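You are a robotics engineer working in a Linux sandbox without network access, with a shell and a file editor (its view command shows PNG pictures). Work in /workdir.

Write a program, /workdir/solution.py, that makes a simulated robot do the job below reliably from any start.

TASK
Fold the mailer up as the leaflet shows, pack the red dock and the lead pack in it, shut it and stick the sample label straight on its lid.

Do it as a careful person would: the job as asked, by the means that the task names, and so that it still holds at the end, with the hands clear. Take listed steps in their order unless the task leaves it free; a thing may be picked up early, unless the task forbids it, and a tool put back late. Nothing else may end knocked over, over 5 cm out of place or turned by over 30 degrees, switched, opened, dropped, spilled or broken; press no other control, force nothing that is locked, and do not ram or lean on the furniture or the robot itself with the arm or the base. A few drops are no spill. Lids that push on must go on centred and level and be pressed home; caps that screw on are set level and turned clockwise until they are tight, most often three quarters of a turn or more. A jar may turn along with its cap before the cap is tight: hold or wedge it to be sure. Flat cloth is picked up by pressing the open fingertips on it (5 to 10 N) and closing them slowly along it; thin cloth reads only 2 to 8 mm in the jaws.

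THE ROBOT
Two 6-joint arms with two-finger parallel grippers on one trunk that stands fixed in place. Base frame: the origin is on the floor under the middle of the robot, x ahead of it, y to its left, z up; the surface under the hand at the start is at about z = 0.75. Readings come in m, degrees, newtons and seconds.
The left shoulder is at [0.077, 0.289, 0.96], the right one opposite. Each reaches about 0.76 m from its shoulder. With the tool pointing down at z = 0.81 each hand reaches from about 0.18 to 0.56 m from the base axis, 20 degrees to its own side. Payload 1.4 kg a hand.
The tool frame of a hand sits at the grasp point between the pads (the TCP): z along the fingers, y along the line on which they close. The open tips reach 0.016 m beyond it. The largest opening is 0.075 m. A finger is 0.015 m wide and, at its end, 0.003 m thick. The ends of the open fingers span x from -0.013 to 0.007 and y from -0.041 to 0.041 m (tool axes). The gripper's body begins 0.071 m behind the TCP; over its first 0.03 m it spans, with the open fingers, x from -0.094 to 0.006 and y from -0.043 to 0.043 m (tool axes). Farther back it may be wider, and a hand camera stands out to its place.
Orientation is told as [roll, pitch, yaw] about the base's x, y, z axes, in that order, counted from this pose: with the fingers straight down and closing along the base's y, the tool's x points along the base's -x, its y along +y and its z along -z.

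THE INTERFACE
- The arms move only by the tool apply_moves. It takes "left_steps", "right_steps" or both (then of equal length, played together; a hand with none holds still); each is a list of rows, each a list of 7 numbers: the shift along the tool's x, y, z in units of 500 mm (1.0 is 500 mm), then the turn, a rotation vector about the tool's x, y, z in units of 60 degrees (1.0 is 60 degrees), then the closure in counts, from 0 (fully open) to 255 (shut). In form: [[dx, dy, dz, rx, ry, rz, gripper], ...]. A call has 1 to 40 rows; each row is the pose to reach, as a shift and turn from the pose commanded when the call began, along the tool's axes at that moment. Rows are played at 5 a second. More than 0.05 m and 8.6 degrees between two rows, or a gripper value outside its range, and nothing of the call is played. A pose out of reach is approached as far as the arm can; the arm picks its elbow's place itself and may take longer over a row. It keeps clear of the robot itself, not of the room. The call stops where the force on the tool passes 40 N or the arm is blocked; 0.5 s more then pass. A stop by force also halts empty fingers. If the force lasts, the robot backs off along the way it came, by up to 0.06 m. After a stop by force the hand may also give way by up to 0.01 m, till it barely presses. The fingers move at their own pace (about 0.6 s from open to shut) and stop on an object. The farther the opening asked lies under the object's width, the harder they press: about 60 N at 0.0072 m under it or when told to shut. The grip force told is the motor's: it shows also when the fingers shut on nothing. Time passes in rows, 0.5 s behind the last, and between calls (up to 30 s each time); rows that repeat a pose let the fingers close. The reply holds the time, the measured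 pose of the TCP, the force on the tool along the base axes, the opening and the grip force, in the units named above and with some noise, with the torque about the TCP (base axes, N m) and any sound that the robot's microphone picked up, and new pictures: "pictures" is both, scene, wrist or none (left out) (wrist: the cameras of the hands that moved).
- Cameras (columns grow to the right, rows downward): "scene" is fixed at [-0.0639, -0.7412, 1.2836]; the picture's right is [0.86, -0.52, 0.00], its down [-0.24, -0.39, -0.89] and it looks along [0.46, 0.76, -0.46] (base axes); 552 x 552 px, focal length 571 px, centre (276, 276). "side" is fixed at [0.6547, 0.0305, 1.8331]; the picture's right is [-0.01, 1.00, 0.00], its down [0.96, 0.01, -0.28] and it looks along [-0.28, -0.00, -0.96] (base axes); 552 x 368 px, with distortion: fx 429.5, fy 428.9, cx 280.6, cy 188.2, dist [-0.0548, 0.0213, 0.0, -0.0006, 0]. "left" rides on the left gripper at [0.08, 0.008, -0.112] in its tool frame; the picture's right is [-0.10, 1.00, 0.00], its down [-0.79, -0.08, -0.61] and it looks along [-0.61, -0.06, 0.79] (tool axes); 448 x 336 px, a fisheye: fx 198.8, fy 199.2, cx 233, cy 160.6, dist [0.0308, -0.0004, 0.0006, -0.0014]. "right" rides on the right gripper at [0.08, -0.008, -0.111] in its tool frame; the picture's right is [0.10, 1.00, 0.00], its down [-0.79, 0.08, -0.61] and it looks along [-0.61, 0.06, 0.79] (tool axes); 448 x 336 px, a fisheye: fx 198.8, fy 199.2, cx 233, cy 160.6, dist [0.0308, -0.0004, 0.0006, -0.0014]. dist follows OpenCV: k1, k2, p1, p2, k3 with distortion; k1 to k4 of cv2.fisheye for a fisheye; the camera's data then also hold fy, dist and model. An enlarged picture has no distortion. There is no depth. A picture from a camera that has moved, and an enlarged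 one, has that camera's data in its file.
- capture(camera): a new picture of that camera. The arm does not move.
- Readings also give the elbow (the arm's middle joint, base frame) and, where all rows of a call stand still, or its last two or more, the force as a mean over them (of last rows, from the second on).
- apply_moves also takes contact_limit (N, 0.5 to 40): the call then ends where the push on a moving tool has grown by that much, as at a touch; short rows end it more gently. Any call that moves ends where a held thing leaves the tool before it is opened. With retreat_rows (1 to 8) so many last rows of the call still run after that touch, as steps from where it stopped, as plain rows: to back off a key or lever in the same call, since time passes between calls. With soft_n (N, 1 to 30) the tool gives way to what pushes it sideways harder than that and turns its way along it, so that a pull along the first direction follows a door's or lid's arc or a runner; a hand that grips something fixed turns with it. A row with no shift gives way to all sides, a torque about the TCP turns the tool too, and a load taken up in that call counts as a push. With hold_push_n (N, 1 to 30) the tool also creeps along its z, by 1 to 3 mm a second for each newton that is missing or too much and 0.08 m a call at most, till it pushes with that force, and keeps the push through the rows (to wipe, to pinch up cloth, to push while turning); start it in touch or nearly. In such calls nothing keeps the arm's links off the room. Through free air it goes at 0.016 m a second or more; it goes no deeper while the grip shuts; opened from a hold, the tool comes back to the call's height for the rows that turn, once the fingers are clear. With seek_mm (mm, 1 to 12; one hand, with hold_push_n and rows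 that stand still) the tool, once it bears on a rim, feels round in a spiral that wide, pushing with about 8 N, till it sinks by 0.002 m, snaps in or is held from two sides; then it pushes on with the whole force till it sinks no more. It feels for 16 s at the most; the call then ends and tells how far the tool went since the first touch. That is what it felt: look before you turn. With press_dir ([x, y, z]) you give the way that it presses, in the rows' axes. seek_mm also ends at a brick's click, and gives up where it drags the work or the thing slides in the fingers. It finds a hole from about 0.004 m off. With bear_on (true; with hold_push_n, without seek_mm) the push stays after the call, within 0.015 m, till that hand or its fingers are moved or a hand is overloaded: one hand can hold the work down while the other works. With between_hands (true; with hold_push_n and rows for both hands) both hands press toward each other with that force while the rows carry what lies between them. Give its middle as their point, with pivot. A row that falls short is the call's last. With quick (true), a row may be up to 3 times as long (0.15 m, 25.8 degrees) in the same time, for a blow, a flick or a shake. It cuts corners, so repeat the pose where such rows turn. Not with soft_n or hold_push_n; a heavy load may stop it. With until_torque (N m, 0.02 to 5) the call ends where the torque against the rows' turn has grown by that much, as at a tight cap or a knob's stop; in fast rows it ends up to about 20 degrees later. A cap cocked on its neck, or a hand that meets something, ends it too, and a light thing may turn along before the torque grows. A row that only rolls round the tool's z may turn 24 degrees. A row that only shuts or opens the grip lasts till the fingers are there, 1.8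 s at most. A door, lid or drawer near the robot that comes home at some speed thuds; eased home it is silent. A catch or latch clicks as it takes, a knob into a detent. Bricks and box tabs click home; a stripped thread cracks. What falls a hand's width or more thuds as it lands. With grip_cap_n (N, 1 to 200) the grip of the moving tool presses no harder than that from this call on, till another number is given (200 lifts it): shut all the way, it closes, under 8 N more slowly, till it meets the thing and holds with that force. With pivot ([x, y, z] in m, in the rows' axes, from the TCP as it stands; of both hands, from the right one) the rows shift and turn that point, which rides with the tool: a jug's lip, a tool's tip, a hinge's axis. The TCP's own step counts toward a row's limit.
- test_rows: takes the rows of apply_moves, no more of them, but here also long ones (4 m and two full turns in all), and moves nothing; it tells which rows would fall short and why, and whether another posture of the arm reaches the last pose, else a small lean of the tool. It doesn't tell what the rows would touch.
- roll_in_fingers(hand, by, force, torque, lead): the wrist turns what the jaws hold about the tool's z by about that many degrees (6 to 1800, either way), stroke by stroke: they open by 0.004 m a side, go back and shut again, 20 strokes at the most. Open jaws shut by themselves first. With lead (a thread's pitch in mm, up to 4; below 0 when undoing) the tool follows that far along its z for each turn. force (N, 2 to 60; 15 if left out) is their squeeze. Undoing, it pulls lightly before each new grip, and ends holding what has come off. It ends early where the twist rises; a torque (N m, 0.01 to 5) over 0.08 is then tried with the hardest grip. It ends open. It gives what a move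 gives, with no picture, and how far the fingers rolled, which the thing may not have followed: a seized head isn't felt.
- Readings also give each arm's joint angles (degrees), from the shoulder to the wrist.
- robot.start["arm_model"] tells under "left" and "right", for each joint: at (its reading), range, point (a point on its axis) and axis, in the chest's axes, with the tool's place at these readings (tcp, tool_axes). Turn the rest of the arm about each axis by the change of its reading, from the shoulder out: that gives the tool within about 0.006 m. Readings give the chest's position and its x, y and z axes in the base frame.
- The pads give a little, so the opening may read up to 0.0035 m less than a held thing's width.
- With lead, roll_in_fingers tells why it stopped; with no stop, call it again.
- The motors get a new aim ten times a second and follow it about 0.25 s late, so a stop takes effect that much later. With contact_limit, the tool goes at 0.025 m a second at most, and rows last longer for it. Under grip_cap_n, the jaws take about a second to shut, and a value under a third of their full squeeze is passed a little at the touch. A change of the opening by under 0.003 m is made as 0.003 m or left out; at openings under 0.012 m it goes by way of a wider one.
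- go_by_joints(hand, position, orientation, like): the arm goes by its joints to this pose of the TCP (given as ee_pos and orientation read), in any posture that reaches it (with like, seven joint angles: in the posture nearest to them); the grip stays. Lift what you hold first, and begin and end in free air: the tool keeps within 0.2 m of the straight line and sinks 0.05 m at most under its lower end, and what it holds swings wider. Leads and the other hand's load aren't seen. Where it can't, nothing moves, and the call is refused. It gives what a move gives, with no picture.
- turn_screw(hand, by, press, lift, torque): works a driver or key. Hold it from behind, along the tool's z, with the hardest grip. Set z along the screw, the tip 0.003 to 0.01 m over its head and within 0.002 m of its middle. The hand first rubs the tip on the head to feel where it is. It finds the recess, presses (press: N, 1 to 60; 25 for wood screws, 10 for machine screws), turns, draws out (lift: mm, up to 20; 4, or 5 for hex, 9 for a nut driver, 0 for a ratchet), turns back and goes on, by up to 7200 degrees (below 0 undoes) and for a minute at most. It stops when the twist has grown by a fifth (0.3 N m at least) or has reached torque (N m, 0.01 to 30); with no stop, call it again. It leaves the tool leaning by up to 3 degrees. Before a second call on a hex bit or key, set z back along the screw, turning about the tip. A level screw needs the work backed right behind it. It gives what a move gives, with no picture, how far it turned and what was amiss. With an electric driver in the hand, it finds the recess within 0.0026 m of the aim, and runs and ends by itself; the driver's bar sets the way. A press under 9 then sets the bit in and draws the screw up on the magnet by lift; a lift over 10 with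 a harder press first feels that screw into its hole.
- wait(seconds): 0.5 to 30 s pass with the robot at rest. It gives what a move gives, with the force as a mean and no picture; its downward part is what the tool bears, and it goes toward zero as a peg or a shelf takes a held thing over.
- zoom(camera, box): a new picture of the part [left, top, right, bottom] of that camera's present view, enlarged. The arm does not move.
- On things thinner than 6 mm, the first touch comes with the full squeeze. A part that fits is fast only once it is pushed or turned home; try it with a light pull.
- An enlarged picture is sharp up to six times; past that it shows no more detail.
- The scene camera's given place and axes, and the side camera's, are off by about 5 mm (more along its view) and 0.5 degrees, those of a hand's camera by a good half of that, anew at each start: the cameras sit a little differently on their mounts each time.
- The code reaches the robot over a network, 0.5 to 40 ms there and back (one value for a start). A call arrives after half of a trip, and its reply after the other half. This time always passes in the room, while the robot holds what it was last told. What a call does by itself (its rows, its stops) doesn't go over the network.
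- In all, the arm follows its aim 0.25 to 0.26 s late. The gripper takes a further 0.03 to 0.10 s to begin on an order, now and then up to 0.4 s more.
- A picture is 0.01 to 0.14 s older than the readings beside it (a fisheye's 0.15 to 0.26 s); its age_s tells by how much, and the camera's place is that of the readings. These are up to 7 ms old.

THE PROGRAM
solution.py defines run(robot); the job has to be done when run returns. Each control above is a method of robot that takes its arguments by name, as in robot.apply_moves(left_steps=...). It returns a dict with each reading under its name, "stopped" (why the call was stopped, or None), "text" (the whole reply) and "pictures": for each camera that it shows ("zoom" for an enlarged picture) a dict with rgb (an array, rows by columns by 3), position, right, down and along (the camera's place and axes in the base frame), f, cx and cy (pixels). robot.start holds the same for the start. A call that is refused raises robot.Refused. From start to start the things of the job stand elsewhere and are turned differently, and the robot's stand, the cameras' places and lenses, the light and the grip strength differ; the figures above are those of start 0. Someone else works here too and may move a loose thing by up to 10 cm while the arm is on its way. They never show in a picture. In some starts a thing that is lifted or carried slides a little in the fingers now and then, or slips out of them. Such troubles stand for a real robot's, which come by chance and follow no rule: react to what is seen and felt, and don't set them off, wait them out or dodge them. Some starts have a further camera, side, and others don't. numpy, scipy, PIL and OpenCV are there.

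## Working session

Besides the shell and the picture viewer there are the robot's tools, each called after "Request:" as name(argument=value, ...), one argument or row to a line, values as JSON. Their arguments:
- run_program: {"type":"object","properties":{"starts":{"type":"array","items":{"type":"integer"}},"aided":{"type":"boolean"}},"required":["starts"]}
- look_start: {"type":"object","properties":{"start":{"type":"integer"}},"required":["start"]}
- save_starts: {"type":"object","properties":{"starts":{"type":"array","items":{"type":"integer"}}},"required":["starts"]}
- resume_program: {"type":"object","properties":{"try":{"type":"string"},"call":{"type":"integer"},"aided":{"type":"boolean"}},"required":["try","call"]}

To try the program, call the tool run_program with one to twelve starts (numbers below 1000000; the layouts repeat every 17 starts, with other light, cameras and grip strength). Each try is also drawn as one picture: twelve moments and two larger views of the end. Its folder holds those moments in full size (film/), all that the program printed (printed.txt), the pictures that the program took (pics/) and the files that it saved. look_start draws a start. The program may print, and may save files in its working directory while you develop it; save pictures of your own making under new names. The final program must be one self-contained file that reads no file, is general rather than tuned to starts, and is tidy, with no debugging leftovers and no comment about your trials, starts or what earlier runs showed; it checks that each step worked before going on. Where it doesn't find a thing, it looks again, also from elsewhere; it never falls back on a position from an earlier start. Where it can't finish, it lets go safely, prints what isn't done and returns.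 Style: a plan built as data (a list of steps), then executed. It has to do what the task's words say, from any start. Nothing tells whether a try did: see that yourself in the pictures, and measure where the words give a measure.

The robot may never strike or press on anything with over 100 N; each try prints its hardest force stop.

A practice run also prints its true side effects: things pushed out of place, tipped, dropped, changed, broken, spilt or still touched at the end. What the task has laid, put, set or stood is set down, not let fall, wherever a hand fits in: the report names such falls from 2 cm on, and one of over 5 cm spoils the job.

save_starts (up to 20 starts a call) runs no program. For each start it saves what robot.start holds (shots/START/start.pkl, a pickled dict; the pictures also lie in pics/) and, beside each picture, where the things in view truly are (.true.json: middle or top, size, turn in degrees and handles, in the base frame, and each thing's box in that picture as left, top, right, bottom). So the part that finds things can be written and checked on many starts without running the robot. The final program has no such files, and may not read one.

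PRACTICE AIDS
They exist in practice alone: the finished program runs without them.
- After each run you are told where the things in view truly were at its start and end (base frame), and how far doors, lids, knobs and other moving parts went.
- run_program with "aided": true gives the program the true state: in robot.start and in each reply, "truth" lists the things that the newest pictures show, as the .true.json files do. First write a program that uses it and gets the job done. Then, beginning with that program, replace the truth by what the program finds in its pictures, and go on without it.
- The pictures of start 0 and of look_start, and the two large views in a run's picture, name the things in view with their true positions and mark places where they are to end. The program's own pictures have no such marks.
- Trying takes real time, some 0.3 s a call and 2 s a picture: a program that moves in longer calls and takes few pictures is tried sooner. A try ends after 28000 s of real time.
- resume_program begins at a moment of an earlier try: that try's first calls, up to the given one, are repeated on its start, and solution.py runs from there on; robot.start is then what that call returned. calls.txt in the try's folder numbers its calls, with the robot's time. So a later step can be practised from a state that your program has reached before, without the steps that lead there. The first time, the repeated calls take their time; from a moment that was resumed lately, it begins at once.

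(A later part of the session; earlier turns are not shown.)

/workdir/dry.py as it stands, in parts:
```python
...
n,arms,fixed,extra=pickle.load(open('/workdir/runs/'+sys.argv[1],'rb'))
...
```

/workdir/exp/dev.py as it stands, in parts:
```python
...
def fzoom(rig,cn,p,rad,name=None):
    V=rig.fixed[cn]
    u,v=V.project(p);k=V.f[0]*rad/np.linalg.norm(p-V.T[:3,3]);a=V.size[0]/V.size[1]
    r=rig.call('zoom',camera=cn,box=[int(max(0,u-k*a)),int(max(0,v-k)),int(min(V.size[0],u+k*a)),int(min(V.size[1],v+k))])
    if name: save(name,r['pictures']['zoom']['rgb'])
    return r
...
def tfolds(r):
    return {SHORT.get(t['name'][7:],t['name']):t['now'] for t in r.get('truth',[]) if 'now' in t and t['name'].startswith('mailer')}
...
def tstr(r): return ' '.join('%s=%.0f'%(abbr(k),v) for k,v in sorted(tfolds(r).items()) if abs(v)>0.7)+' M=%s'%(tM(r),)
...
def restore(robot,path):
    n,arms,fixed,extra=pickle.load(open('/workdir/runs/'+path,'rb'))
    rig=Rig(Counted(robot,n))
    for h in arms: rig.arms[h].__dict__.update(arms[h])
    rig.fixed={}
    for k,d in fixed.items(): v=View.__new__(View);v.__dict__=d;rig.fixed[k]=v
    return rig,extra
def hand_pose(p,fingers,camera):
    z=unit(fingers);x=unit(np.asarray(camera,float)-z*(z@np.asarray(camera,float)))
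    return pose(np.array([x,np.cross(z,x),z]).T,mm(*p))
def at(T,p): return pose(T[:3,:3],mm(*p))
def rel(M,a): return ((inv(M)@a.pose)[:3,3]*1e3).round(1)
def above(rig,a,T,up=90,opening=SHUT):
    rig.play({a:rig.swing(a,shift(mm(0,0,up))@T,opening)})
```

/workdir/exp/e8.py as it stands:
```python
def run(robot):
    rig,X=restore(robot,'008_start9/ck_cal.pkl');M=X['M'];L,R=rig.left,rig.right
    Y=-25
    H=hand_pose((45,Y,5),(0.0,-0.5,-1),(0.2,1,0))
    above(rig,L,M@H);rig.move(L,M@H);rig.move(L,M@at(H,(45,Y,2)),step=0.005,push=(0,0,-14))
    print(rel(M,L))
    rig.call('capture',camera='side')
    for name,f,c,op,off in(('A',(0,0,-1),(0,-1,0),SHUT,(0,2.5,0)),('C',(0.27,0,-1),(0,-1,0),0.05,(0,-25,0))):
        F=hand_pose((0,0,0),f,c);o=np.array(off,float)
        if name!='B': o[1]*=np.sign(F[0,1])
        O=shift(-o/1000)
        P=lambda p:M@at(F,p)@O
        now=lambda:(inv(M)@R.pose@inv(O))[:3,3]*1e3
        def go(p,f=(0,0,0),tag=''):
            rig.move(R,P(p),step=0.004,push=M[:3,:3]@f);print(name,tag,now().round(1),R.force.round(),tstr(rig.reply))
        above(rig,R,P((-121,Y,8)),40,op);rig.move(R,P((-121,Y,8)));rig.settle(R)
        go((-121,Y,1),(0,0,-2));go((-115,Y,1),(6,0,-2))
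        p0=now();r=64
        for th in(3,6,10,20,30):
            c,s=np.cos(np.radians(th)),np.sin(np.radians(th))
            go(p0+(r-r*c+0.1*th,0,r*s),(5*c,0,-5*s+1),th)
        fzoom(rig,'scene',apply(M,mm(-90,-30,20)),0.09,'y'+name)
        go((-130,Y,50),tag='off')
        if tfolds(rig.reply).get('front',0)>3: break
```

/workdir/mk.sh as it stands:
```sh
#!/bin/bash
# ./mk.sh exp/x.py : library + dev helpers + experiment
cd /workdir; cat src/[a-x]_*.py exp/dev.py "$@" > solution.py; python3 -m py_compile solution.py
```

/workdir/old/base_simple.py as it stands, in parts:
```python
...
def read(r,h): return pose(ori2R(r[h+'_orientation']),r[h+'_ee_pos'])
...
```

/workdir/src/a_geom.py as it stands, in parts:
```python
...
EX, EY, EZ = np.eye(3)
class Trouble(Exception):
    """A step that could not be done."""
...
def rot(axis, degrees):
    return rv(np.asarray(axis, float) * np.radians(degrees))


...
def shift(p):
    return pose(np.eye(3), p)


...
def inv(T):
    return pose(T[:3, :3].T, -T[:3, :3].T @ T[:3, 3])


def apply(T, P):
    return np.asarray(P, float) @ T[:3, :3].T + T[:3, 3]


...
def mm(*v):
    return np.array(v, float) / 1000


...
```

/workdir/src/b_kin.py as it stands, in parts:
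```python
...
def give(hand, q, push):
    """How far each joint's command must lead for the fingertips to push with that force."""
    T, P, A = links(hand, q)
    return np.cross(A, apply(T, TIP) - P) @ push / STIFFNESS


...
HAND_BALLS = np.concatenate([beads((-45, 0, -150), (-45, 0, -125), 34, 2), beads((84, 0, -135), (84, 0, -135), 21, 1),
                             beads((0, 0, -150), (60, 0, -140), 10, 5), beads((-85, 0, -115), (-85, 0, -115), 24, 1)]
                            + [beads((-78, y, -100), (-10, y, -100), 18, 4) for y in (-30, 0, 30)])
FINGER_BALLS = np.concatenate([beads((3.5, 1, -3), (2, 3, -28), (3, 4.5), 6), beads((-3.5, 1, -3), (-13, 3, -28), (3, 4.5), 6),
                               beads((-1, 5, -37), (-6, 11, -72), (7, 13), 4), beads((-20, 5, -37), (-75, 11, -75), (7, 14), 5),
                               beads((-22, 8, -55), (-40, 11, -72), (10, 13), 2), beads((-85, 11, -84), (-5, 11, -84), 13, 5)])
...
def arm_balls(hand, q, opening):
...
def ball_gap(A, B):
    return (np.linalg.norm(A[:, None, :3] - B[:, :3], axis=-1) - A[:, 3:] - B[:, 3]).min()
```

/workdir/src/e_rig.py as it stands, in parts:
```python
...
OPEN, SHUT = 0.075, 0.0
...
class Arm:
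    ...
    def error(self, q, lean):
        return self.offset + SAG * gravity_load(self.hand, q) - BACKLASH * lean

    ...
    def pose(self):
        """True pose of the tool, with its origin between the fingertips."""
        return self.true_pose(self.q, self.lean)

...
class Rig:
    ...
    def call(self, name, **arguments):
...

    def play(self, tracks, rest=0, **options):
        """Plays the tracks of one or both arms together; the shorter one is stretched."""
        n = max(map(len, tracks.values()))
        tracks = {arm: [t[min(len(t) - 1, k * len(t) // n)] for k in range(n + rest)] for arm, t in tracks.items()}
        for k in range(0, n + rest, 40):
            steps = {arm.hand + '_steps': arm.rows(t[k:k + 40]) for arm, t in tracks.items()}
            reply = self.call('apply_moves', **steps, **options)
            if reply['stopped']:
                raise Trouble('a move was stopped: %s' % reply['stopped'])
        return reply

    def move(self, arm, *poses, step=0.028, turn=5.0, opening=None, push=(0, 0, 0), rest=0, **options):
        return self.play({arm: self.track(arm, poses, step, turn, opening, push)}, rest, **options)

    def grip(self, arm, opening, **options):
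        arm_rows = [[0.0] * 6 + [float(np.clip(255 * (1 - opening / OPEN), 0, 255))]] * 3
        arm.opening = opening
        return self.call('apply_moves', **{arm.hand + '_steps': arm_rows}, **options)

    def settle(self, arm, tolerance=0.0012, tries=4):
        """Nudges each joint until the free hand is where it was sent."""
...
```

```bash
cd /workdir && python3 - <<'E'
s=open('src/e_rig.py').read()
s=s.replace("""        for k in range(0, n + rest, 40):
            steps =""","""        self.check_room(tracks)
        for k in range(0, n + rest, 40):
            steps =""")
s=s.replace('''    def play(self, tracks''','''    def check_room(self, tracks):
        for k in range(max(map(len, tracks.values()))):
            for led in (0, 1):
                balls = []
                for arm in self.arms.values():
                    q, opening, push = tracks[arm][k] if arm in tracks else (arm.aim, arm.opening, arm.push)
                    balls.append(arm_balls(arm.hand, q + (give(arm.hand, q, push) if led else arm.error(q, 0)), opening))
                room = min(ball_gap(*balls), *map(trunk_gap, balls))
                if room < 0.004:
                    raise Trouble('no room for the arms (%.0f mm, row %d, led %d, trunk %s)' % (1000 * room, k, led, np.round(list(map(trunk_gap, balls)), 3)))

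    def play(self, tracks''')
open('src/e_rig.py','w').write(s)
s=open('src/b_kin.py').read()
s+='''def trunk_gap(balls):
    """Room between the hand and the shelf on which the arms stand."""
    hand = balls[:2 * len(FINGER_BALLS) + len(HAND_BALLS)]
    out = np.maximum(np.c_[hand[:, 0] - 0.155, np.abs(hand[:, 1]) - 0.47, hand[:, 2] - 0.925], 0)
    return (np.linalg.norm(out, axis=1) - hand[:, 3]).min()


'''
open('src/b_kin.py','w').write(s)
E
sed -i 's/(45,Y,/(95,Y,/g; s/(0.0,-0.5,-1),(0.2,1,0))/(0.1,-0.6,-1),(0.2,1,0))/' exp/e8.py; ./mk.sh exp/e8.py; python3 dry.py 008_start9/ck_cal.pkl
```

```text
[ 96.3 -23.3   2.5]

             ~~~~~~~~^^^
  File "solution.py", line 738, in run
    above(rig,R,P((-121,Y,8)),40,op);rig.move(R,P((-121,Y,8)));rig.settle(R)
    ~~~~~^^^^^^^^^^^^^^^^^^^^^^^^^^^
  File "solution.py", line 722, in above
    rig.play({a:rig.swing(a,shift(mm(0,0,up))@T,opening)})
    ~~~~~~~~^^^^^^^^^^^^^^^^^^^^^^^^^^^^^^^^^^^^^^^^^^^^^^
  File "solution.py", line 547, in play
    self.check_room(tracks)
    ~~~~~~~~~~~~~~~^^^^^^^^
  File "solution.py", line 541, in check_room
    raise Trouble('no room for the arms (%.0f mm, row %d, led %d, trunk %s)' % (1000 * room, k, led, np.round(list(map(trunk_gap, balls)), 3)))
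sol.Trouble: no room for the arms (2 mm, row 17, led 0, trunk [0.28  0.138])
```

```bash
cd /workdir && sed -i "s/('A',(0,0,-1),(0,-1,0),SHUT,(0,2.5,0)),('C',(0.27,0,-1),(0,-1,0),0.05,(0,-25,0))/('A',(0,0.3,-1),(0,-1,0),SHUT,(5,2.5,0)),('C',(0.27,0.3,-1),(0,-1,0),0.05,(5,-25,0))/" exp/e8.py; ./mk.sh exp/e8.py; python3 dry.py 008_start9/ck_cal.pkl
```

```text
[ 96.3 -23.3   2.5]
A  [-119.8  -26.     1.4] [0. 0. 0.]  M=None
A  [-115.7  -24.3    1. ] [0. 0. 0.]  M=None
A 3 [-115.7  -24.3    3.8] [0. 0. 0.]  M=None
A 6 [-115.4  -24.     7.1] [0. 0. 0.]  M=None
A 10 [-114.6  -23.9   11.5] [0. 0. 0.]  M=None

(name,tag,now().round(1),R.force.round(),tstr(rig.reply))
    ~~~~~~~~^^^^^^^^^^^^^^^^^^^^^^^^^^^^^^^^^^^
  File "solution.py", line 556, in move
    return self.play({arm: self.track(arm, poses, step, turn, opening, push)}, rest, **options)
           ~~~~~~~~~^^^^^^^^^^^^^^^^^^^^^^^^^^^^^^^^^^^^^^^^^^^^^^^^^^^^^^^^^^^^^^^^^^^^^^^^^^^
  File "solution.py", line 547, in play
    self.check_room(tracks)
    ~~~~~~~~~~~~~~~^^^^^^^^
  File "solution.py", line 541, in check_room
    raise Trouble('no room for the arms (%.0f mm, row %d, led %d, trunk %s)' % (1000 * room, k, led, np.round(list(map(trunk_gap, balls)), 3)))
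sol.Trouble: no room for the arms (3 mm, row 0, led 1, trunk [0.253 0.122])
```

Request:
resume_program(
  try="008_start9",
  call=24,
  aided=true,
)

```text
start 9: the program crashed; ended at 60 s after 14 calls; force stops 0; side effects: sample box front is still touched; sample box back is still touched; picture: runs/019_start9/film.png
truly, at the start (base frame, m): mailer middle [0.413, 0.03, 0.751], turned -87.0 degrees; red dock middle [0.404, -0.253, 0.779], turned 143.0 degrees; mailer inside top [0.417, 0.03, 0.752], turned -87.0 degrees; lead pack middle [0.344, -0.325, 0.765], turned 137.0 degrees; sample label middle [0.396, 0.39, 0.825], turned -60.0 degrees; mailer right inner wall middle [0.423, -0.15, 0.751], turned to -0.1 degrees (shut 90.0, open 0.0); sample tray middle [0.375, -0.288, 0.757], turned 140.0 degrees; mailer right wall top middle [0.421, -0.117, 0.751], turned to -0.1 degrees (shut 90.0, open 0.0); mailer right front ear middle [0.337, -0.075, 0.751], turned to 0.0 degrees (shut 90.0, open 0.0); mailer right outer wall middle [0.419, -0.083, 0.751], turned to 0.1 degrees (shut 90.0, open 0.0); mailer left front ear middle [0.327, 0.127, 0.751], turned to 0.0 degrees (shut 90.0, open 0.0); mailer front wall middle [0.331, 0.026, 0.751], turned to 0.0 degrees (shut 90.0, open 0.0); mailer right back ear middle [0.5, -0.066, 0.751], turned to -0.0 degrees (shut 90.0, open 0.0); mailer left outer wall middle [0.407, 0.143, 0.751], turned to 0.0 degrees (shut 90.0, open 0.0); mailer left wall top middle [0.406, 0.177, 0.751], turned to -0.0 degrees (shut 90.0, open 0.0); mailer left inner wall middle [0.404, 0.211, 0.751], turned to -0.0 degrees (shut 90.0, open 0.0)
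truly, at the end (base frame, m): mailer middle [0.413, 0.03, 0.751], turned -87.0 degrees; red dock middle [0.404, -0.253, 0.779], turned 143.0 degrees; mailer inside top [0.417, 0.03, 0.752], turned -87.0 degrees; lead pack middle [0.344, -0.325, 0.765], turned 137.0 degrees; sample label middle [0.396, 0.39, 0.825], turned -60.0 degrees; mailer back wall middle [0.496, 0.035, 0.751], turned to -0.0 degrees (shut 90.0, open 0.0); mailer front wall middle [0.331, 0.026, 0.752], turned to 1.7 degrees (shut 90.0, open 0.0); mailer lid middle [0.578, 0.039, 0.751], turned to 0.0 degrees (shut 90.0, open 0.0); mailer right back ear middle [0.5, -0.066, 0.751], turned to 0.0 degrees (shut 90.0, open 0.0); mailer right front ear middle [0.337, -0.075, 0.752], turned to 0.0 degrees (shut 90.0, open 0.0); mailer right lid wing middle [0.584, -0.057, 0.751], turned to 0.1 degrees (shut 90.0, open 0.0); mailer left back ear middle [0.489, 0.135, 0.751], turned to 0.0 degrees (shut 90.0, open 0.0); mailer left front ear middle [0.327, 0.127, 0.752], turned to 0.0 degrees (shut 90.0, open 0.0); mailer right outer wall middle [0.419, -0.083, 0.751], turned to 0.1 degrees (shut 90.0, open 0.0); mailer left lid wing middle [0.574, 0.135, 0.751], turned to 0.1 degrees (shut 90.0, open 0.0); mailer tuck flap middle [0.657, 0.043, 0.751], turned to -0.0 degrees (shut 90.0, open 0.0)
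truly, parts that move: mailer right inner wall turns from 90 (shut) to 0 (open) degrees: -0.1 at the start, -0.1 to -0.1 on the way, -0.1 at the end; mailer right wall top turns from 90 (shut) to 0 (open) degrees: -0.1 at the start, -0.1 to -0.1 on the way, -0.1 at the end; mailer right front ear turns from 90 (shut) to 0 (open) degrees: 0 at the start, 0 to 0 on the way, 0 at the end; mailer right outer wall turns from 90 (shut) to 0 (open) degrees: 0.1 at the start, 0.1 to 0.1 on the way, 0.1 at the end; mailer left front ear turns from 90 (shut) to 0 (open) degrees: 0 at the start, 0 to 0 on the way, 0 at the end; mailer front wall turns from 90 (shut) to 0 (open) degrees: 0 at the start, 0 to 1.7 on the way, 1.7 at the end; mailer right back ear turns from 90 (shut) to 0 (open) degrees: -0 at the start, -0 to -0 on the way, 0 at the end; mailer left outer wall turns from 90 (shut) to 0 (open) degrees: 0 at the start, 0 to 0 on the way, 0 at the end
[ 90.4 -21.3  -0.4]
A  [-122.2  -24.8    2. ] [ 0. -2. 11.]  M=([0.413, 0.03, 0.751], 3.0, 0)
A  [-114.2  -24.9    1.6] [-9. -2.  4.]  M=([0.413, 0.03, 0.751], 3.0, 0)
A 3 [-113.9  -24.9    2.1] [-6.  0. -3.]  M=([0.413, 0.03, 0.751], 3.0, 0)
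A 6 [-113.9  -24.9    4. ] [-5. -0. -3.] front=2 M=([0.413, 0.03, 0.751], 3.0, 0)
Traceback (most recent call last):
  File "solution.py", line 743, in run
    go(p0+(r-r*c+0.1*th,0,r*s),(5*c,0,-5*s+1),th)
    ~~^^^^^^^^^^^^^^^^^^^^^^^^^^^^^^^^^^^^^^^^^^^
  File "solution.py", line 737, in go
    rig.move(R,P(p),step=0.004,push=M[:3,:3]@f);print(name,tag,now().round(1),R.force.round(),tstr(rig.reply))
    ~~~~~~~~^^^^^^^^^^^^^^^^^^^^^^^^^^^^^^^^^^^
  File "solution.py", line 556, in move
    return self.play({arm: self.track(arm, poses, step, turn, opening, push)}, rest, **options)
           ~~~~~~~~~^^^^^^^^^^^^^^^^^^^^^^^^^^^^^^^^^^^^^^^^^^^^^^^^^^^^^^^^^^^^^^^^^^^^^^^^^^^
  File "solution.py", line 547, in play
    self.check_room(tracks)
    ~~~~~~~~~~~~~~~^^^^^^^^
  File "solution.py", line 541, in check_room
    raise Trouble('no room for the arms (%.0f mm, row %d, led %d, trunk %s)' % (1000 * room, k, led, np.round(list(map(trunk_gap, balls)), 3)))
<run_path>.Trouble: no room for the arms (3 mm, row 1, led 1, trunk [0.253 0.124])
```

```bash
cd /workdir && sed -i "s/('A',(0,0.3,-1)/('A',(0,0.5,-1)/; s/('C',(0.27,0.3,-1)/('C',(0.27,0.5,-1)/" exp/e8.py; python3 - <<'E'
s=open('/workdir/exp/e8.py').read()
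s=s.replace("""        fzoom(rig,'scene',apply(M,mm(-90,-30,20)),0.09,'y'+name)
        go((-130,Y,50),tag='off')
        if tfolds(rig.reply).get('front',0)>3: break
""","""        fzoom(rig,'scene',apply(M,mm(-90,-30,20)),0.09,'y'+name)
        r=52
        for th in(45,60,75,90,105,120,135):
            Q=lambda t:(-51-r*np.cos(np.radians(t)),Y,r*np.sin(np.radians(t)))
            go(Q(th-12));go(Q(th),tag=th);go(Q(th-35),tag='back')
        go((-130,Y,50),tag='off')
        for k in range(3): rig.call('wait',seconds=10);print(tstr(rig.reply))
        break
""").replace("print(name,tag,now().round(1),R.force.round(),tstr(rig.reply))","tag!='' and print(tag,now().round(1),R.force.round(),tstr(rig.reply).split('M=')[0])")
open('/workdir/exp/e8.py','w').write(s)
E
./mk.sh exp/e8.py; python3 dry.py 008_start9/ck_cal.pkl
```

```text
[-110.8  -23.9   22.3] [0. 0. 0.]  
30 [-105.   -23.9   32.4] [0. 0. 0.]  
45 [-88.6 -24.4  36.4] [0. 0. 0.]  
back [-101.3  -25.5    9.5] [0. 0. 0.]  
60 [-77.7 -24.2  45. ] [0. 0. 0.]  
back [-97.2 -25.6  22.4] [0. 0. 0.]  
75 [-65.1 -24.2  50.2] [0. 0. 0.]  
back [-90.2 -25.8  33.2] [0. 0. 0.]  

.round(1),R.force.round(),tstr(rig.reply).split('M=')[0])
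    ~~~~~~~~^^^^^^^^^^^^^^^^^^^^^^^^^^^^^^^^^^^
  File "solution.py", line 556, in move
    return self.play({arm: self.track(arm, poses, step, turn, opening, push)}, rest, **options)
           ~~~~~~~~~^^^^^^^^^^^^^^^^^^^^^^^^^^^^^^^^^^^^^^^^^^^^^^^^^^^^^^^^^^^^^^^^^^^^^^^^^^^
  File "solution.py", line 547, in play
    self.check_room(tracks)
    ~~~~~~~~~~~~~~~^^^^^^^^
  File "solution.py", line 541, in check_room
    raise Trouble('no room for the arms (%.0f mm, row %d, led %d, trunk %s)' % (1000 * room, k, led, np.round(list(map(trunk_gap, balls)), 3)))
sol.Trouble: no room for the arms (3 mm, row 2, led 0, trunk [0.28  0.159])
```

```bash
cd /workdir && sed -i "s/(0.1,-0.6,-1),(0.2,1,0))/(0.1,-1.0,-1),(-1,0.5,0))/" exp/e8.py; ./mk.sh exp/e8.py; python3 dry.py 008_start9/ck_cal.pkl | tail -3
```

```text
dry ok, t=63
```

Request:
resume_program(
  try="008_start9",
  call=24,
  aided=true,
)

```text
start 9: the program ran to its end; ended at 136 s after 41 calls; force stops 0; side effects: sample box back is still touched; picture: runs/020_start9/film.png
truly, at the start (base frame, m): mailer middle [0.413, 0.03, 0.751], turned -87.0 degrees; red dock middle [0.404, -0.253, 0.779], turned 143.0 degrees; mailer inside top [0.417, 0.03, 0.752], turned -87.0 degrees; lead pack middle [0.344, -0.325, 0.765], turned 137.0 degrees; sample label middle [0.396, 0.39, 0.825], turned -60.0 degrees; mailer right inner wall middle [0.423, -0.15, 0.751], turned to -0.1 degrees (shut 90.0, open 0.0); sample tray middle [0.375, -0.288, 0.757], turned 140.0 degrees; mailer right wall top middle [0.421, -0.117, 0.751], turned to -0.1 degrees (shut 90.0, open 0.0); mailer right front ear middle [0.337, -0.075, 0.751], turned to 0.0 degrees (shut 90.0, open 0.0); mailer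 right outer wall middle [0.419, -0.083, 0.751], turned to 0.1 degrees (shut 90.0, open 0.0); mailer left front ear middle [0.327, 0.127, 0.751], turned to 0.0 degrees (shut 90.0, open 0.0); mailer front wall middle [0.331, 0.026, 0.751], turned to 0.0 degrees (shut 90.0, open 0.0); mailer right back ear middle [0.5, -0.066, 0.751], turned to -0.0 degrees (shut 90.0, open 0.0); mailer left outer wall middle [0.407, 0.143, 0.751], turned to 0.0 degrees (shut 90.0, open 0.0); mailer left wall top middle [0.406, 0.177, 0.751], turned to -0.0 degrees (shut 90.0, open 0.0); mailer left inner wall middle [0.404, 0.211, 0.751], turned to -0.0 degrees (shut 90.0, open 0.0)
truly, at the end (base frame, m): mailer middle [0.414, 0.03, 0.751], turned -87.0 degrees; red dock middle [0.404, -0.253, 0.779], turned 143.0 degrees; mailer inside top [0.418, 0.03, 0.752], turned -87.0 degrees; lead pack middle [0.344, -0.325, 0.765], turned 137.0 degrees; sample label middle [0.396, 0.39, 0.825], turned -60.0 degrees; mailer back wall middle [0.497, 0.035, 0.751], turned to -0.0 degrees (shut 90.0, open 0.0); mailer lid middle [0.578, 0.039, 0.751], turned to 0.0 degrees (shut 90.0, open 0.0); mailer front wall middle [0.331, 0.026, 0.751], turned to -0.0 degrees (shut 90.0, open 0.0); mailer right back ear middle [0.5, -0.066, 0.751], turned to 0.1 degrees (shut 90.0, open 0.0); mailer right front ear middle [0.338, -0.075, 0.751], turned to 0.0 degrees (shut 90.0, open 0.0); mailer right lid wing middle [0.584, -0.057, 0.751], turned to 0.1 degrees (shut 90.0, open 0.0); mailer left back ear middle [0.489, 0.135, 0.751], turned to 0.0 degrees (shut 90.0, open 0.0); mailer left lid wing middle [0.574, 0.135, 0.751], turned to 0.1 degrees (shut 90.0, open 0.0); mailer right outer wall middle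 [0.419, -0.083, 0.751], turned to 0.3 degrees (shut 90.0, open 0.0); mailer left front ear middle [0.327, 0.127, 0.751], turned to 0.4 degrees (shut 90.0, open 0.0); mailer tuck flap middle [0.657, 0.043, 0.751], turned to -0.0 degrees (shut 90.0, open 0.0)
truly, parts that move: mailer right inner wall turns from 90 (shut) to 0 (open) degrees: -0.1 at the start, -0.1 to -0.1 on the way, -0.1 at the end; mailer right wall top turns from 90 (shut) to 0 (open) degrees: -0.1 at the start, -0.4 to -0.1 on the way, -0.4 at the end; mailer right front ear turns from 90 (shut) to 0 (open) degrees: 0 at the start, 0 to 0 on the way, 0 at the end; mailer right outer wall turns from 90 (shut) to 0 (open) degrees: 0.1 at the start, 0 to 0.3 on the way, 0.3 at the end; mailer left front ear turns from 90 (shut) to 0 (open) degrees: 0 at the start, 0 to 0.4 on the way, 0.4 at the end; mailer front wall turns from 90 (shut) to 0 (open) degrees: 0 at the start, 0 to 9.2 on the way, -0 at the end; mailer right back ear turns from 90 (shut) to 0 (open) degrees: -0 at the start, -0 to 0.1 on the way, 0.1 at the end; mailer left outer wall turns from 90 (shut) to 0 (open) degrees: 0 at the start, 0 to 0 on the way, 0 at the end
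[ 92.2 -22.3  -1.3]
3 [-114.1  -27.2    3.4] [-5.  1. -2.] front=1 
6 [-114.1  -27.3    5.2] [-5. -0. -4.] front=3 
10 [-113.9  -27.2    8.8] [-5.  0. -2.] front=5 
20 [-113.   -27.7   17.8] [-5.  1. -3.] back=3 front=8 
30 [-111.6  -27.9   25.9] [-6. -0. -2.] back=5 front=9 
45 [-91.5 -23.3  35.2] [-1. -1. -0.]  
back [-102.1  -26.2    8.1] [ 0. -0.  1.]  
60 [-77.9 -26.1  43.3] [-4. -1. -0.]  
back [-97.8 -26.3  20.7] [ 0. -1.  2.]  
75 [-66.  -25.8  48.2] [-3. -2.  0.]  
back [-91.7 -27.1  29.9] [ 3.  2. -2.]  
90 [-52.7 -25.6  49.8] [-4. -3.  0.]  
back [-81.  -26.8  39.2] [ 3.  2. -1.]  
105 [-39.6 -25.8  48.7] [-2. -2.  0.]  
back [-68.7 -26.9  45.7] [ 3.  1. -1.]  
120 [-26.4 -26.2  43.4] [-4. -2. -1.]  
back [-55.7 -26.4  47.9] [ 3.  2. -1.]  
135 [-13.1 -23.5  36.8] [-3. -1.  0.]  
back [-42.6 -26.3  47.9] [ 3.  2. -1.]  
off [-129.1  -25.3   47.7] [ 2.  2. -0.]  
 M=([0.414, 0.03, 0.751], 3.0, 0)
 M=([0.414, 0.03, 0.751], 3.0, 0)
 M=([0.414, 0.03, 0.751], 3.0, 0)
```

```bash
cd /workdir && cat > exp/e8.py <<'E'
def run(robot):
    rig,X=restore(robot,'008_start9/ck_cal.pkl');M=X['M'];L,R=rig.left,rig.right
    Y=-20
    H=hand_pose((30,0,7),(0.0,-1,-1),(-0.4,1,0))
    above(rig,L,M@H);rig.move(L,M@H);rig.move(L,M@at(H,(33,0,3)),step=0.005,push=(0,0,-14))
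    print(rel(M,L))
    rig.call('capture',camera='side')
    F=hand_pose((0,0,0),(0,0.5,-1),(0,-1,0));O=shift(-mm(5,2.5*np.sign(F[0,1]),0))
    P=lambda p,lean=0:M@at(pose(rot(EY,-lean),0*EX)@F,p)@O
    now=lambda:(inv(M)@R.pose@inv(O))[:3,3]*1e3
    def go(p,f=(0,0,0),lean=0,tag=''):
        rig.move(R,P(p,lean),step=0.004,push=M[:3,:3]@f);tag!='' and print(tag,now().round(1),R.force.round(),tstr(rig.reply).split('M=')[0])
    above(rig,R,P((-121,Y,8)),40,SHUT);rig.move(R,P((-121,Y,8)));rig.settle(R)
    go((-121,Y,1),(0,0,-2));go((-115,Y,1),(6,0,-2))
    p0=now();r=64
    for th,lean in((6,0),(12,5),(20,12),(30,20),(40,20),(50,20)):
        c,s=np.cos(np.radians(th)),np.sin(np.radians(th))
        go(p0+(r-r*c+0.1*th,0,r*s),(5*c,0,-5*s+1),lean,th)
    fzoom(rig,'scene',apply(M,mm(-90,-30,20)),0.09,'y')
    r=52;rig.call('capture',camera='side')
    for th in(60,75,90,105,120,135):
        Q=lambda t:(-51-r*np.cos(np.radians(t)),Y,r*np.sin(np.radians(t)))
        go(Q(th-12),lean=20);go(Q(th),lean=20,tag=th);go(Q(th-40),lean=20,tag='back')
    go((-130,Y,50),tag='off')
    for k in range(3): rig.call('wait',seconds=10);print(tstr(rig.reply))
E
./mk.sh exp/e8.py; python3 dry.py 008_start9/ck_cal.pkl | tail -12
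```

```text
dry ok, t=60
```

Request:
resume_program(
  try="008_start9",
  call=24,
  aided=true,
)

```text
start 9: the program ran to its end; ended at 134 s after 41 calls; force stops 0; side effects: sample box is still touched; picture: runs/021_start9/film.png
truly, at the start (base frame, m): mailer middle [0.413, 0.03, 0.751], turned -87.0 degrees; red dock middle [0.404, -0.253, 0.779], turned 143.0 degrees; mailer inside top [0.417, 0.03, 0.752], turned -87.0 degrees; lead pack middle [0.344, -0.325, 0.765], turned 137.0 degrees; sample label middle [0.396, 0.39, 0.825], turned -60.0 degrees; mailer right inner wall middle [0.423, -0.15, 0.751], turned to -0.1 degrees (shut 90.0, open 0.0); sample tray middle [0.375, -0.288, 0.757], turned 140.0 degrees; mailer right wall top middle [0.421, -0.117, 0.751], turned to -0.1 degrees (shut 90.0, open 0.0); mailer right front ear middle [0.337, -0.075, 0.751], turned to 0.0 degrees (shut 90.0, open 0.0); mailer right outer wall middle [0.419, -0.083, 0.751], turned to 0.1 degrees (shut 90.0, open 0.0); mailer left front ear middle [0.327, 0.127, 0.751], turned to 0.0 degrees (shut 90.0, open 0.0); mailer front wall middle [0.331, 0.026, 0.751], turned to 0.0 degrees (shut 90.0, open 0.0); mailer right back ear middle [0.5, -0.066, 0.751], turned to -0.0 degrees (shut 90.0, open 0.0); mailer left outer wall middle [0.407, 0.143, 0.751], turned to 0.0 degrees (shut 90.0, open 0.0); mailer left wall top middle [0.406, 0.177, 0.751], turned to -0.0 degrees (shut 90.0, open 0.0); mailer left inner wall middle [0.404, 0.211, 0.751], turned to -0.0 degrees (shut 90.0, open 0.0)
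truly, at the end (base frame, m): mailer middle [0.414, 0.03, 0.751], turned -87.0 degrees; red dock middle [0.404, -0.253, 0.779], turned 143.0 degrees; mailer inside top [0.418, 0.03, 0.752], turned -87.0 degrees; lead pack middle [0.344, -0.325, 0.765], turned 137.0 degrees; sample label middle [0.396, 0.39, 0.825], turned -60.0 degrees; mailer back wall middle [0.497, 0.035, 0.751], turned to 0.0 degrees (shut 90.0, open 0.0); mailer front wall middle [0.331, 0.026, 0.751], turned to 0.5 degrees (shut 90.0, open 0.0); mailer left back ear middle [0.49, 0.135, 0.751], turned to 0.0 degrees (shut 90.0, open 0.0); mailer right back ear middle [0.5, -0.066, 0.751], turned to 0.0 degrees (shut 90.0, open 0.0); mailer right front ear middle [0.338, -0.075, 0.751], turned to 0.0 degrees (shut 90.0, open 0.0); mailer left outer wall middle [0.408, 0.143, 0.751], turned to 0.0 degrees (shut 90.0, open 0.0); mailer lid middle [0.578, 0.039, 0.751], turned to -0.0 degrees (shut 90.0, open 0.0); mailer right outer wall middle [0.419, -0.083, 0.751], turned to 0.1 degrees (shut 90.0, open 0.0); mailer left front ear middle [0.327, 0.127, 0.751], turned to -0.0 degrees (shut 90.0, open 0.0); mailer left wall top middle [0.406, 0.177, 0.751], turned to -0.0 degrees (shut 90.0, open 0.0); mailer left lid wing middle [0.574, 0.135, 0.751], turned to 0.0 degrees (shut 90.0, open 0.0)
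truly, parts that move: mailer right inner wall turns from 90 (shut) to 0 (open) degrees: -0.1 at the start, -0.1 to -0.1 on the way, -0.1 at the end; mailer right wall top turns from 90 (shut) to 0 (open) degrees: -0.1 at the start, -0.1 to -0.1 on the way, -0.1 at the end; mailer right front ear turns from 90 (shut) to 0 (open) degrees: 0 at the start, 0 to 0 on the way, 0 at the end; mailer right outer wall turns from 90 (shut) to 0 (open) degrees: 0.1 at the start, 0.1 to 0.1 on the way, 0.1 at the end; mailer left front ear turns from 90 (shut) to 0 (open) degrees: 0 at the start, 0 to 0 on the way, -0 at the end; mailer front wall turns from 90 (shut) to 0 (open) degrees: 0 at the start, 0 to 3.9 on the way, 0.5 at the end; mailer right back ear turns from 90 (shut) to 0 (open) degrees: -0 at the start, -0 to -0 on the way, 0 at the end; mailer left outer wall turns from 90 (shut) to 0 (open) degrees: 0 at the start, 0 to 0 on the way, 0 at the end
[39.4 -1.6  1.4]
6 [-113.9  -21.     6.4] [-5. -0. -2.] front=4 
12 [-77.9 -13.4  29.4] [ 3.  1. -1.]  
20 [-81.3 -18.8  34.1] [ 2.  2. -0.]  
30 [-83.2 -23.6  39.7] [ 3.  2. -2.]  
40 [-81.4 -24.4  44.6] [-0.  1. -2.]  
50 [-77.7 -26.7  47.5] [-2.  1. -3.]  
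60 [-78.8 -20.3  42.5] [-1. -0. -1.]  
back [-100.5  -22.5   15.2] [ 1. -0.  2.]  
75 [-66.  -19.2  49.8] [-2. -1. -0.]  
back [-94.1 -21.6  28. ] [ 1. -0.  0.]  
90 [-53.7 -20.6  49.6] [-3. -3.  0.]  
back [-85.4 -21.8  36.6] [ 2.  1. -1.]  
105 [-39.6 -19.7  47.7] [-3. -1.  0.]  
back [-74. -21.  44.] [ 2.  2. -1.]  
120 [-28.8 -20.8  42.4] [-3. -2.  1.]  
back [-60.  -21.2  48.8] [ 3.  1. -0.]  
135 [-18.5 -20.9  33.7] [-3. -1.  1.]  
back [-47.8 -21.7  48.3] [ 4.  2. -1.]  
off [-130.1  -20.6   48.1] [ 1.  1. -2.]  
 M=([0.414, 0.03, 0.751], 3.0, 0)
 M=([0.414, 0.03, 0.751], 3.0, 0)
 M=([0.414, 0.03, 0.751], 3.0, 0)
```

```bash
cd /workdir && cat > exp/e10.py <<'E'
def run(robot):
    rig,X=restore(robot,'008_start9/ck_cal.pkl');M=X['M'];L,R=rig.left,rig.right
    Y=-22
    H=hand_pose((40,-10,7),(0.0,-1.2,-1),(-1,0.6,0))
    above(rig,L,M@H);rig.move(L,M@H);rig.move(L,M@at(H,(40,-10,3)),step=0.005,push=(0,0,-14))
    print(rel(M,L))
    rig.call('capture',camera='side')
    for lean,side,op in((0,0,0),(10,0,0),(5,0,0.05),(15,0,0.05),(30,0,0.04),(45,0,0.03),(15,20,0.05),(30,20,0.04)):
        F=pose(rot(EX,side)@rot(EY,-lean),0*EX)@hand_pose((0,0,0),(0,0,-1),(0,-1,0))
        O=shift(-mm(5 if side else 0,np.sign(F[0,1])*(2.5 if op==0 else -500*op),0))
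        P=lambda p:M@at(F,p)@O
        now=lambda:(inv(M)@R.pose@inv(O))[:3,3]*1e3
        def go(p,f=(0,0,0)):
            rig.move(R,P(p),step=0.003,push=M[:3,:3]@f);return '%.1f,%.1f:%.1f'%(*now()[::2],tfolds(rig.reply).get('front',0))
        try:
            rig.move(R,P((-123,Y,25)),opening=op) if lean else above(rig,R,P((-123,Y,8)),17,op)
            rig.move(R,P((-121,Y,8)));rig.settle(R)
            go((-121,Y,2),(0,0,-2));out=[go((-115,Y,2),(6,0,-2))]
            p0=now();r=64
            for th in(5,9,13,17):
                c,s=np.cos(np.radians(th)),np.sin(np.radians(th))
                out.append(go(p0+(r-r*c+0.1*th,0,r*s),(5*c,0,-5*s+1)))
                if now()[0]>-100: break
            print(lean,side,op,out)
            go((-125,Y,20))
        except Trouble as e: print('CLASH',lean,side,e)
E
./mk.sh exp/e10.py; python3 dry.py 008_start9/ck_cal.pkl | tail -12
```

```text
dry ok, t=84
```

Request:
resume_program(
  try="008_start9",
  call=24,
  aided=true,
)

```text
start 9: the program ran to its end; ended at 146 s after 95 calls; force stops 0; side effects: sample box is still touched; picture: runs/022_start9/film.png
truly, at the start (base frame, m): mailer middle [0.413, 0.03, 0.751], turned -87.0 degrees; red dock middle [0.404, -0.253, 0.779], turned 143.0 degrees; mailer inside top [0.417, 0.03, 0.752], turned -87.0 degrees; lead pack middle [0.344, -0.325, 0.765], turned 137.0 degrees; sample label middle [0.396, 0.39, 0.825], turned -60.0 degrees; mailer right inner wall middle [0.423, -0.15, 0.751], turned to -0.1 degrees (shut 90.0, open 0.0); sample tray middle [0.375, -0.288, 0.757], turned 140.0 degrees; mailer right wall top middle [0.421, -0.117, 0.751], turned to -0.1 degrees (shut 90.0, open 0.0); mailer right front ear middle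 [0.337, -0.075, 0.751], turned to 0.0 degrees (shut 90.0, open 0.0); mailer right outer wall middle [0.419, -0.083, 0.751], turned to 0.1 degrees (shut 90.0, open 0.0); mailer left front ear middle [0.327, 0.127, 0.751], turned to 0.0 degrees (shut 90.0, open 0.0); mailer front wall middle [0.331, 0.026, 0.751], turned to 0.0 degrees (shut 90.0, open 0.0); mailer right back ear middle [0.5, -0.066, 0.751], turned to -0.0 degrees (shut 90.0, open 0.0); mailer left outer wall middle [0.407, 0.143, 0.751], turned to 0.0 degrees (shut 90.0, open 0.0); mailer left wall top middle [0.406, 0.177, 0.751], turned to -0.0 degrees (shut 90.0, open 0.0); mailer left inner wall middle [0.404, 0.211, 0.751], turned to -0.0 degrees (shut 90.0, open 0.0)
truly, at the end (base frame, m): mailer middle [0.414, 0.03, 0.751], turned -87.0 degrees; red dock middle [0.404, -0.254, 0.779], turned 143.0 degrees; mailer inside top [0.418, 0.03, 0.752], turned -87.0 degrees; lead pack middle [0.344, -0.325, 0.765], turned 137.0 degrees; sample label middle [0.396, 0.39, 0.825], turned -60.0 degrees; mailer back wall middle [0.497, 0.034, 0.751], turned to 0.0 degrees (shut 90.0, open 0.0); mailer front wall middle [0.332, 0.026, 0.751], turned to 0.3 degrees (shut 90.0, open 0.0); mailer right front ear middle [0.338, -0.075, 0.751], turned to 0.0 degrees (shut 90.0, open 0.0); mailer left back ear middle [0.49, 0.135, 0.751], turned to 0.0 degrees (shut 90.0, open 0.0); mailer right back ear middle [0.5, -0.067, 0.751], turned to 0.0 degrees (shut 90.0, open 0.0); mailer left outer wall middle [0.408, 0.143, 0.751], turned to 0.0 degrees (shut 90.0, open 0.0); mailer right outer wall middle [0.42, -0.083, 0.751], turned to 0.1 degrees (shut 90.0, open 0.0); mailer lid middle [0.579, 0.038, 0.751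], turned to -0.0 degrees (shut 90.0, open 0.0); mailer left front ear middle [0.328, 0.127, 0.751], turned to 0.0 degrees (shut 90.0, open 0.0); mailer left wall top middle [0.407, 0.177, 0.751], turned to -0.0 degrees (shut 90.0, open 0.0); mailer left lid wing middle [0.574, 0.135, 0.751], turned to 0.0 degrees (shut 90.0, open 0.0)
truly, parts that move: mailer right inner wall turns from 90 (shut) to 0 (open) degrees: -0.1 at the start, -0.1 to -0.1 on the way, -0.1 at the end; mailer right wall top turns from 90 (shut) to 0 (open) degrees: -0.1 at the start, -0.1 to -0.1 on the way, -0.1 at the end; mailer right front ear turns from 90 (shut) to 0 (open) degrees: 0 at the start, 0 to 0 on the way, 0 at the end; mailer right outer wall turns from 90 (shut) to 0 (open) degrees: 0.1 at the start, 0.1 to 0.1 on the way, 0.1 at the end; mailer left front ear turns from 90 (shut) to 0 (open) degrees: 0 at the start, 0 to 0 on the way, 0 at the end; mailer front wall turns from 90 (shut) to 0 (open) degrees: 0 at the start, 0 to 9.2 on the way, 0.3 at the end; mailer right back ear turns from 90 (shut) to 0 (open) degrees: -0 at the start, -0 to -0 on the way, 0 at the end; mailer left outer wall turns from 90 (shut) to 0 (open) degrees: 0 at the start, 0 to 0 on the way, 0 at the end
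[36.1 -7.3 -0.1]
0 0 0 ['-113.9,2.6:-0.0', '-113.6,4.9:1.8', '-113.2,7.9:4.2', '-100.2,12.9:0.4', '-83.6,20.2:0.4']
10 0 0 ['-113.5,3.6:0.3', '-113.2,6.2:2.1', '-112.9,8.2:3.8', '-112.4,11.6:7.1', '-85.8,26.3:0.1']
5 0 0.05 ['-113.3,2.8:0.0', '-113.2,4.5:1.3', '-113.0,9.5:6.1', '-112.7,10.5:6.9', '-112.1,13.0:9.2']
15 0 0.05 ['-113.7,3.6:-0.0', '-113.3,5.7:1.7', '-93.6,16.3:0.9']
30 0 0.04 ['-113.8,5.2:0.6', '-97.3,16.5:0.9']
   ! 95 right hand out of reach, approached as far as the arm can: row 2 (row 2: the arm would meet the robot's body; short by 0.008 m and 1.0 degrees)
45 0 0.03 ['-114.1,7.3:0.9', '-101.8,26.0:0.3', '-100.5,30.2:0.3', '-99.7,34.3:0.3']
15 20 0.05 ['-89.1,15.1:0.3', '-54.6,41.8:0.3']
30 20 0.04 ['-96.3,16.6:0.3', '-69.9,45.6:0.3']
```

```bash
cd /workdir && python3 - <<'E'
s=open('exp/e10.py').read()
s=s.replace("((0,0,0),(10,0,0),(5,0,0.05),(15,0,0.05),(30,0,0.04),(45,0,0.03),(15,20,0.05),(30,20,0.04))","((4,12,0.05),(4,25,0.05),(9,0,0.05),(4,0,0.05))")
s=s.replace("if lean else above","if (lean,side)!=(4,12) else above")
s=s.replace("""            print(lean,side,op,out)
            go((-125,Y,20))
""","""            print(lean,side,op,out)
            if (lean,side)!=(4,0): go((-125,Y,20));print(tstr(rig.reply).split('M=')[0])
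""")
s+='''    for th in(22,28,35,45,55,65):
        c,s=np.cos(np.radians(th)),np.sin(np.radians(th))
        print(th,go(p0+(r-r*c+0.1*th,0,r*s),(5*c,0,-5*s+1.5)),R.force)
    O=shift(-mm(0,np.sign(F[0,1])*-10,0));r=52
    F=pose(rot(EX,20)@rot(EY,-15),0*EX)@hand_pose((0,0,0),(0,0,-1),(0,-1,0))
    Q=lambda t:(-51-r*np.cos(np.radians(t)),Y,r*np.sin(np.radians(t)))
    rig.move(R,P(Q(40)),opening=0.02,step=0.005)
    O=shift(-mm(0,np.sign(F[0,1])*2.5,0))
    rig.move(R,P(Q(10)),step=0.005);print(tstr(rig.reply));rig.grip(R,SHUT)
    for th in(60,75,90,105,120,135):
        go(Q(th-12));print(th,go(Q(th)),R.force,go(Q(th-40)))
    go((-130,Y,50))
    for k in range(3): rig.call('wait',seconds=10);print(tstr(rig.reply))
'''
open('exp/e11.py','w').write(s)
E
./mk.sh exp/e11.py; python3 dry.py 008_start9/ck_cal.pkl | tail -12
```

```text
%.1f:%.1f'%(*now()[::2],tfolds(rig.reply).get('front',0))
    ~~~~~~~~^^^^^^^^^^^^^^^^^^^^^^^^^^^^^^^^^^^
  File "solution.py", line 556, in move
    return self.play({arm: self.track(arm, poses, step, turn, opening, push)}, rest, **options)
           ~~~~~~~~~^^^^^^^^^^^^^^^^^^^^^^^^^^^^^^^^^^^^^^^^^^^^^^^^^^^^^^^^^^^^^^^^^^^^^^^^^^^
  File "solution.py", line 547, in play
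    self.check_room(tracks)
    ~~~~~~~~~~~~~~~^^^^^^^^
  File "solution.py", line 541, in check_room
    raise Trouble('no room for the arms (%.0f mm, row %d, led %d, trunk %s)' % (1000 * room, k, led, np.round(list(map(trunk_gap, balls)), 3)))
sol.Trouble: no room for the arms (4 mm, row 0, led 0, trunk [0.196 0.146])
```

```bash
cd /workdir && sed -i 's/if room < 0.004:/if room < 0.001:/' src/e_rig.py && sed -i 's/for th in(22,28,35,45,55,65)/for th in(22,28,35,45,55)/' exp/e11.py && ./mk.sh exp/e11.py; python3 dry.py 008_start9/ck_cal.pkl | tail -22
```

```text
dry ok, t=107
```

Request:
resume_program(
  try="008_start9",
  call=24,
  aided=true,
)

```text
start 9: the program ran to its end; ended at 187 s after 78 calls; force stops 0; side effects: sample box is still touched; sample box front is still touched; sample box back is still touched; picture: runs/023_start9/film.png
truly, at the start (base frame, m): mailer middle [0.413, 0.03, 0.751], turned -87.0 degrees; red dock middle [0.404, -0.253, 0.779], turned 143.0 degrees; mailer inside top [0.417, 0.03, 0.752], turned -87.0 degrees; lead pack middle [0.344, -0.325, 0.765], turned 137.0 degrees; sample label middle [0.396, 0.39, 0.825], turned -60.0 degrees; mailer right inner wall middle [0.423, -0.15, 0.751], turned to -0.1 degrees (shut 90.0, open 0.0); sample tray middle [0.375, -0.288, 0.757], turned 140.0 degrees; mailer right wall top middle [0.421, -0.117, 0.751], turned to -0.1 degrees (shut 90.0, open 0.0); mailer right front ear middle [0.337, -0.075, 0.751], turned to 0.0 degrees (shut 90.0, open 0.0); mailer right outer wall middle [0.419, -0.083, 0.751], turned to 0.1 degrees (shut 90.0, open 0.0); mailer left front ear middle [0.327, 0.127, 0.751], turned to 0.0 degrees (shut 90.0, open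 0.0); mailer front wall middle [0.331, 0.026, 0.751], turned to 0.0 degrees (shut 90.0, open 0.0); mailer right back ear middle [0.5, -0.066, 0.751], turned to -0.0 degrees (shut 90.0, open 0.0); mailer left outer wall middle [0.407, 0.143, 0.751], turned to 0.0 degrees (shut 90.0, open 0.0); mailer left wall top middle [0.406, 0.177, 0.751], turned to -0.0 degrees (shut 90.0, open 0.0); mailer left inner wall middle [0.404, 0.211, 0.751], turned to -0.0 degrees (shut 90.0, open 0.0)
truly, at the end (base frame, m): mailer middle [0.395, 0.027, 0.759], turned -91.0 degrees; red dock middle [0.401, -0.254, 0.784], turned 145.0 degrees; mailer inside top [0.399, 0.027, 0.76], turned -91.0 degrees; lead pack middle [0.343, -0.326, 0.77], turned 139.0 degrees; sample label middle [0.396, 0.39, 0.825], turned -60.0 degrees; mailer back wall middle [0.477, 0.026, 0.751], turned to 9.5 degrees (shut 90.0, open 0.0); mailer front wall middle [0.331, 0.028, 0.796], turned to 55.4 degrees (shut 90.0, open 0.0); mailer right front ear middle [0.33, -0.073, 0.795], turned to 0.0 degrees (shut 90.0, open 0.0); mailer left back ear middle [0.477, 0.126, 0.751], turned to 0.1 degrees (shut 90.0, open 0.0); mailer lid middle [0.559, 0.024, 0.751], turned to -0.0 degrees (shut 90.0, open 0.0); mailer right back ear middle [0.474, -0.075, 0.751], turned to 0.3 degrees (shut 90.0, open 0.0); mailer left outer wall middle [0.397, 0.14, 0.759], turned to 0.1 degrees (shut 90.0, open 0.0); mailer left front ear middle [0.333, 0.128, 0.795], turned to 0.0 degrees (shut 90.0, open 0.0); mailer right outer wall middle [0.393, -0.086, 0.759], turned to 0.2 degrees (shut 90.0, open 0.0); mailer left lid wing middle [0.561, 0.121, 0.751], turned to 0.0 degrees (shut 90.0, open 0.0); mailer left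 wall top middle [0.397, 0.174, 0.76], turned to -0.0 degrees (shut 90.0, open 0.0)
truly, parts that move: mailer right inner wall turns from 90 (shut) to 0 (open) degrees: -0.1 at the start, -0.1 to -0.1 on the way, -0.1 at the end; mailer right wall top turns from 90 (shut) to 0 (open) degrees: -0.1 at the start, -0.3 to -0.1 on the way, -0.2 at the end; mailer right front ear turns from 90 (shut) to 0 (open) degrees: 0 at the start, 0 to 0 on the way, 0 at the end; mailer right outer wall turns from 90 (shut) to 0 (open) degrees: 0.1 at the start, 0 to 0.2 on the way, 0.2 at the end; mailer left front ear turns from 90 (shut) to 0 (open) degrees: 0 at the start, 0 to 0 on the way, 0 at the end; mailer front wall turns from 90 (shut) to 0 (open) degrees: 0 at the start, 0 to 84.5 on the way, 55.4 at the end; mailer right back ear turns from 90 (shut) to 0 (open) degrees: -0 at the start, -0 to 0.3 on the way, 0.3 at the end; mailer left outer wall turns from 90 (shut) to 0 (open) degrees: 0 at the start, 0 to 0.1 on the way, 0.1 at the end
[37.1 -7.3  0. ]
4 12 0.05 ['-114.2,1.8:0.0', '-113.9,5.0:1.6', '-83.2,17.2:1.0']
front=1 
4 25 0.05 ['-114.8,1.4:1.0', '-114.5,3.7:2.8', '-114.1,6.9:5.7', '-113.7,10.6:9.2', '-112.8,14.9:13.1']
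 
9 0 0.05 ['-113.9,3.0:0.1', '-113.4,7.5:4.0', '-113.3,9.2:4.9', '-87.7,19.8:0.5']
 
4 0 0.05 ['-113.9,2.5:0.5', '-113.3,7.9:5.4', '-113.3,8.9:6.0', '-113.2,10.1:7.1', '-111.9,15.5:12.3']
22 -111.2,18.5:14.9 [-5.1  0.3 -3. ]
28 -109.5,23.9:19.9 [-5.4  1.4 -3. ]
35 -106.5,30.7:26.8 [-5.7  0.6 -2.3]
45 -100.1,41.0:38.1 [-6.8 -1.   1.7]
55 -89.0,51.8:53.0 [-6.9 -3.6  2.3]
front=28 M=([0.414, 0.03, 0.751], 3.0, 0)
60 -66.9,45.8:71.1 [ 0.5 -1.4 -0.6] -71.6,44.0:66.0
75 -64.4,47.0:73.6 [-1.9 -0.7 -1.2] -70.1,45.2:67.9
90 -61.6,46.9:76.4 [-3.2 -1.6 -0.2] -67.9,45.9:70.1
105 -58.5,47.1:79.2 [-6.3 -2.5  4.6] -65.2,46.5:72.6
120 -55.9,46.9:81.8 [-10.   -3.2  10.2] -61.9,47.2:75.7
135 -53.5,46.3:84.5 [-11.6  -5.1  15.8] -58.2,47.4:78.2
back=9 front=55 M=([0.395, 0.027, 0.759], -1.0, 9)
back=10 front=55 M=([0.395, 0.027, 0.759], -1.0, 9)
back=10 front=55 M=([0.395, 0.027, 0.759], -1.0, 9)
```

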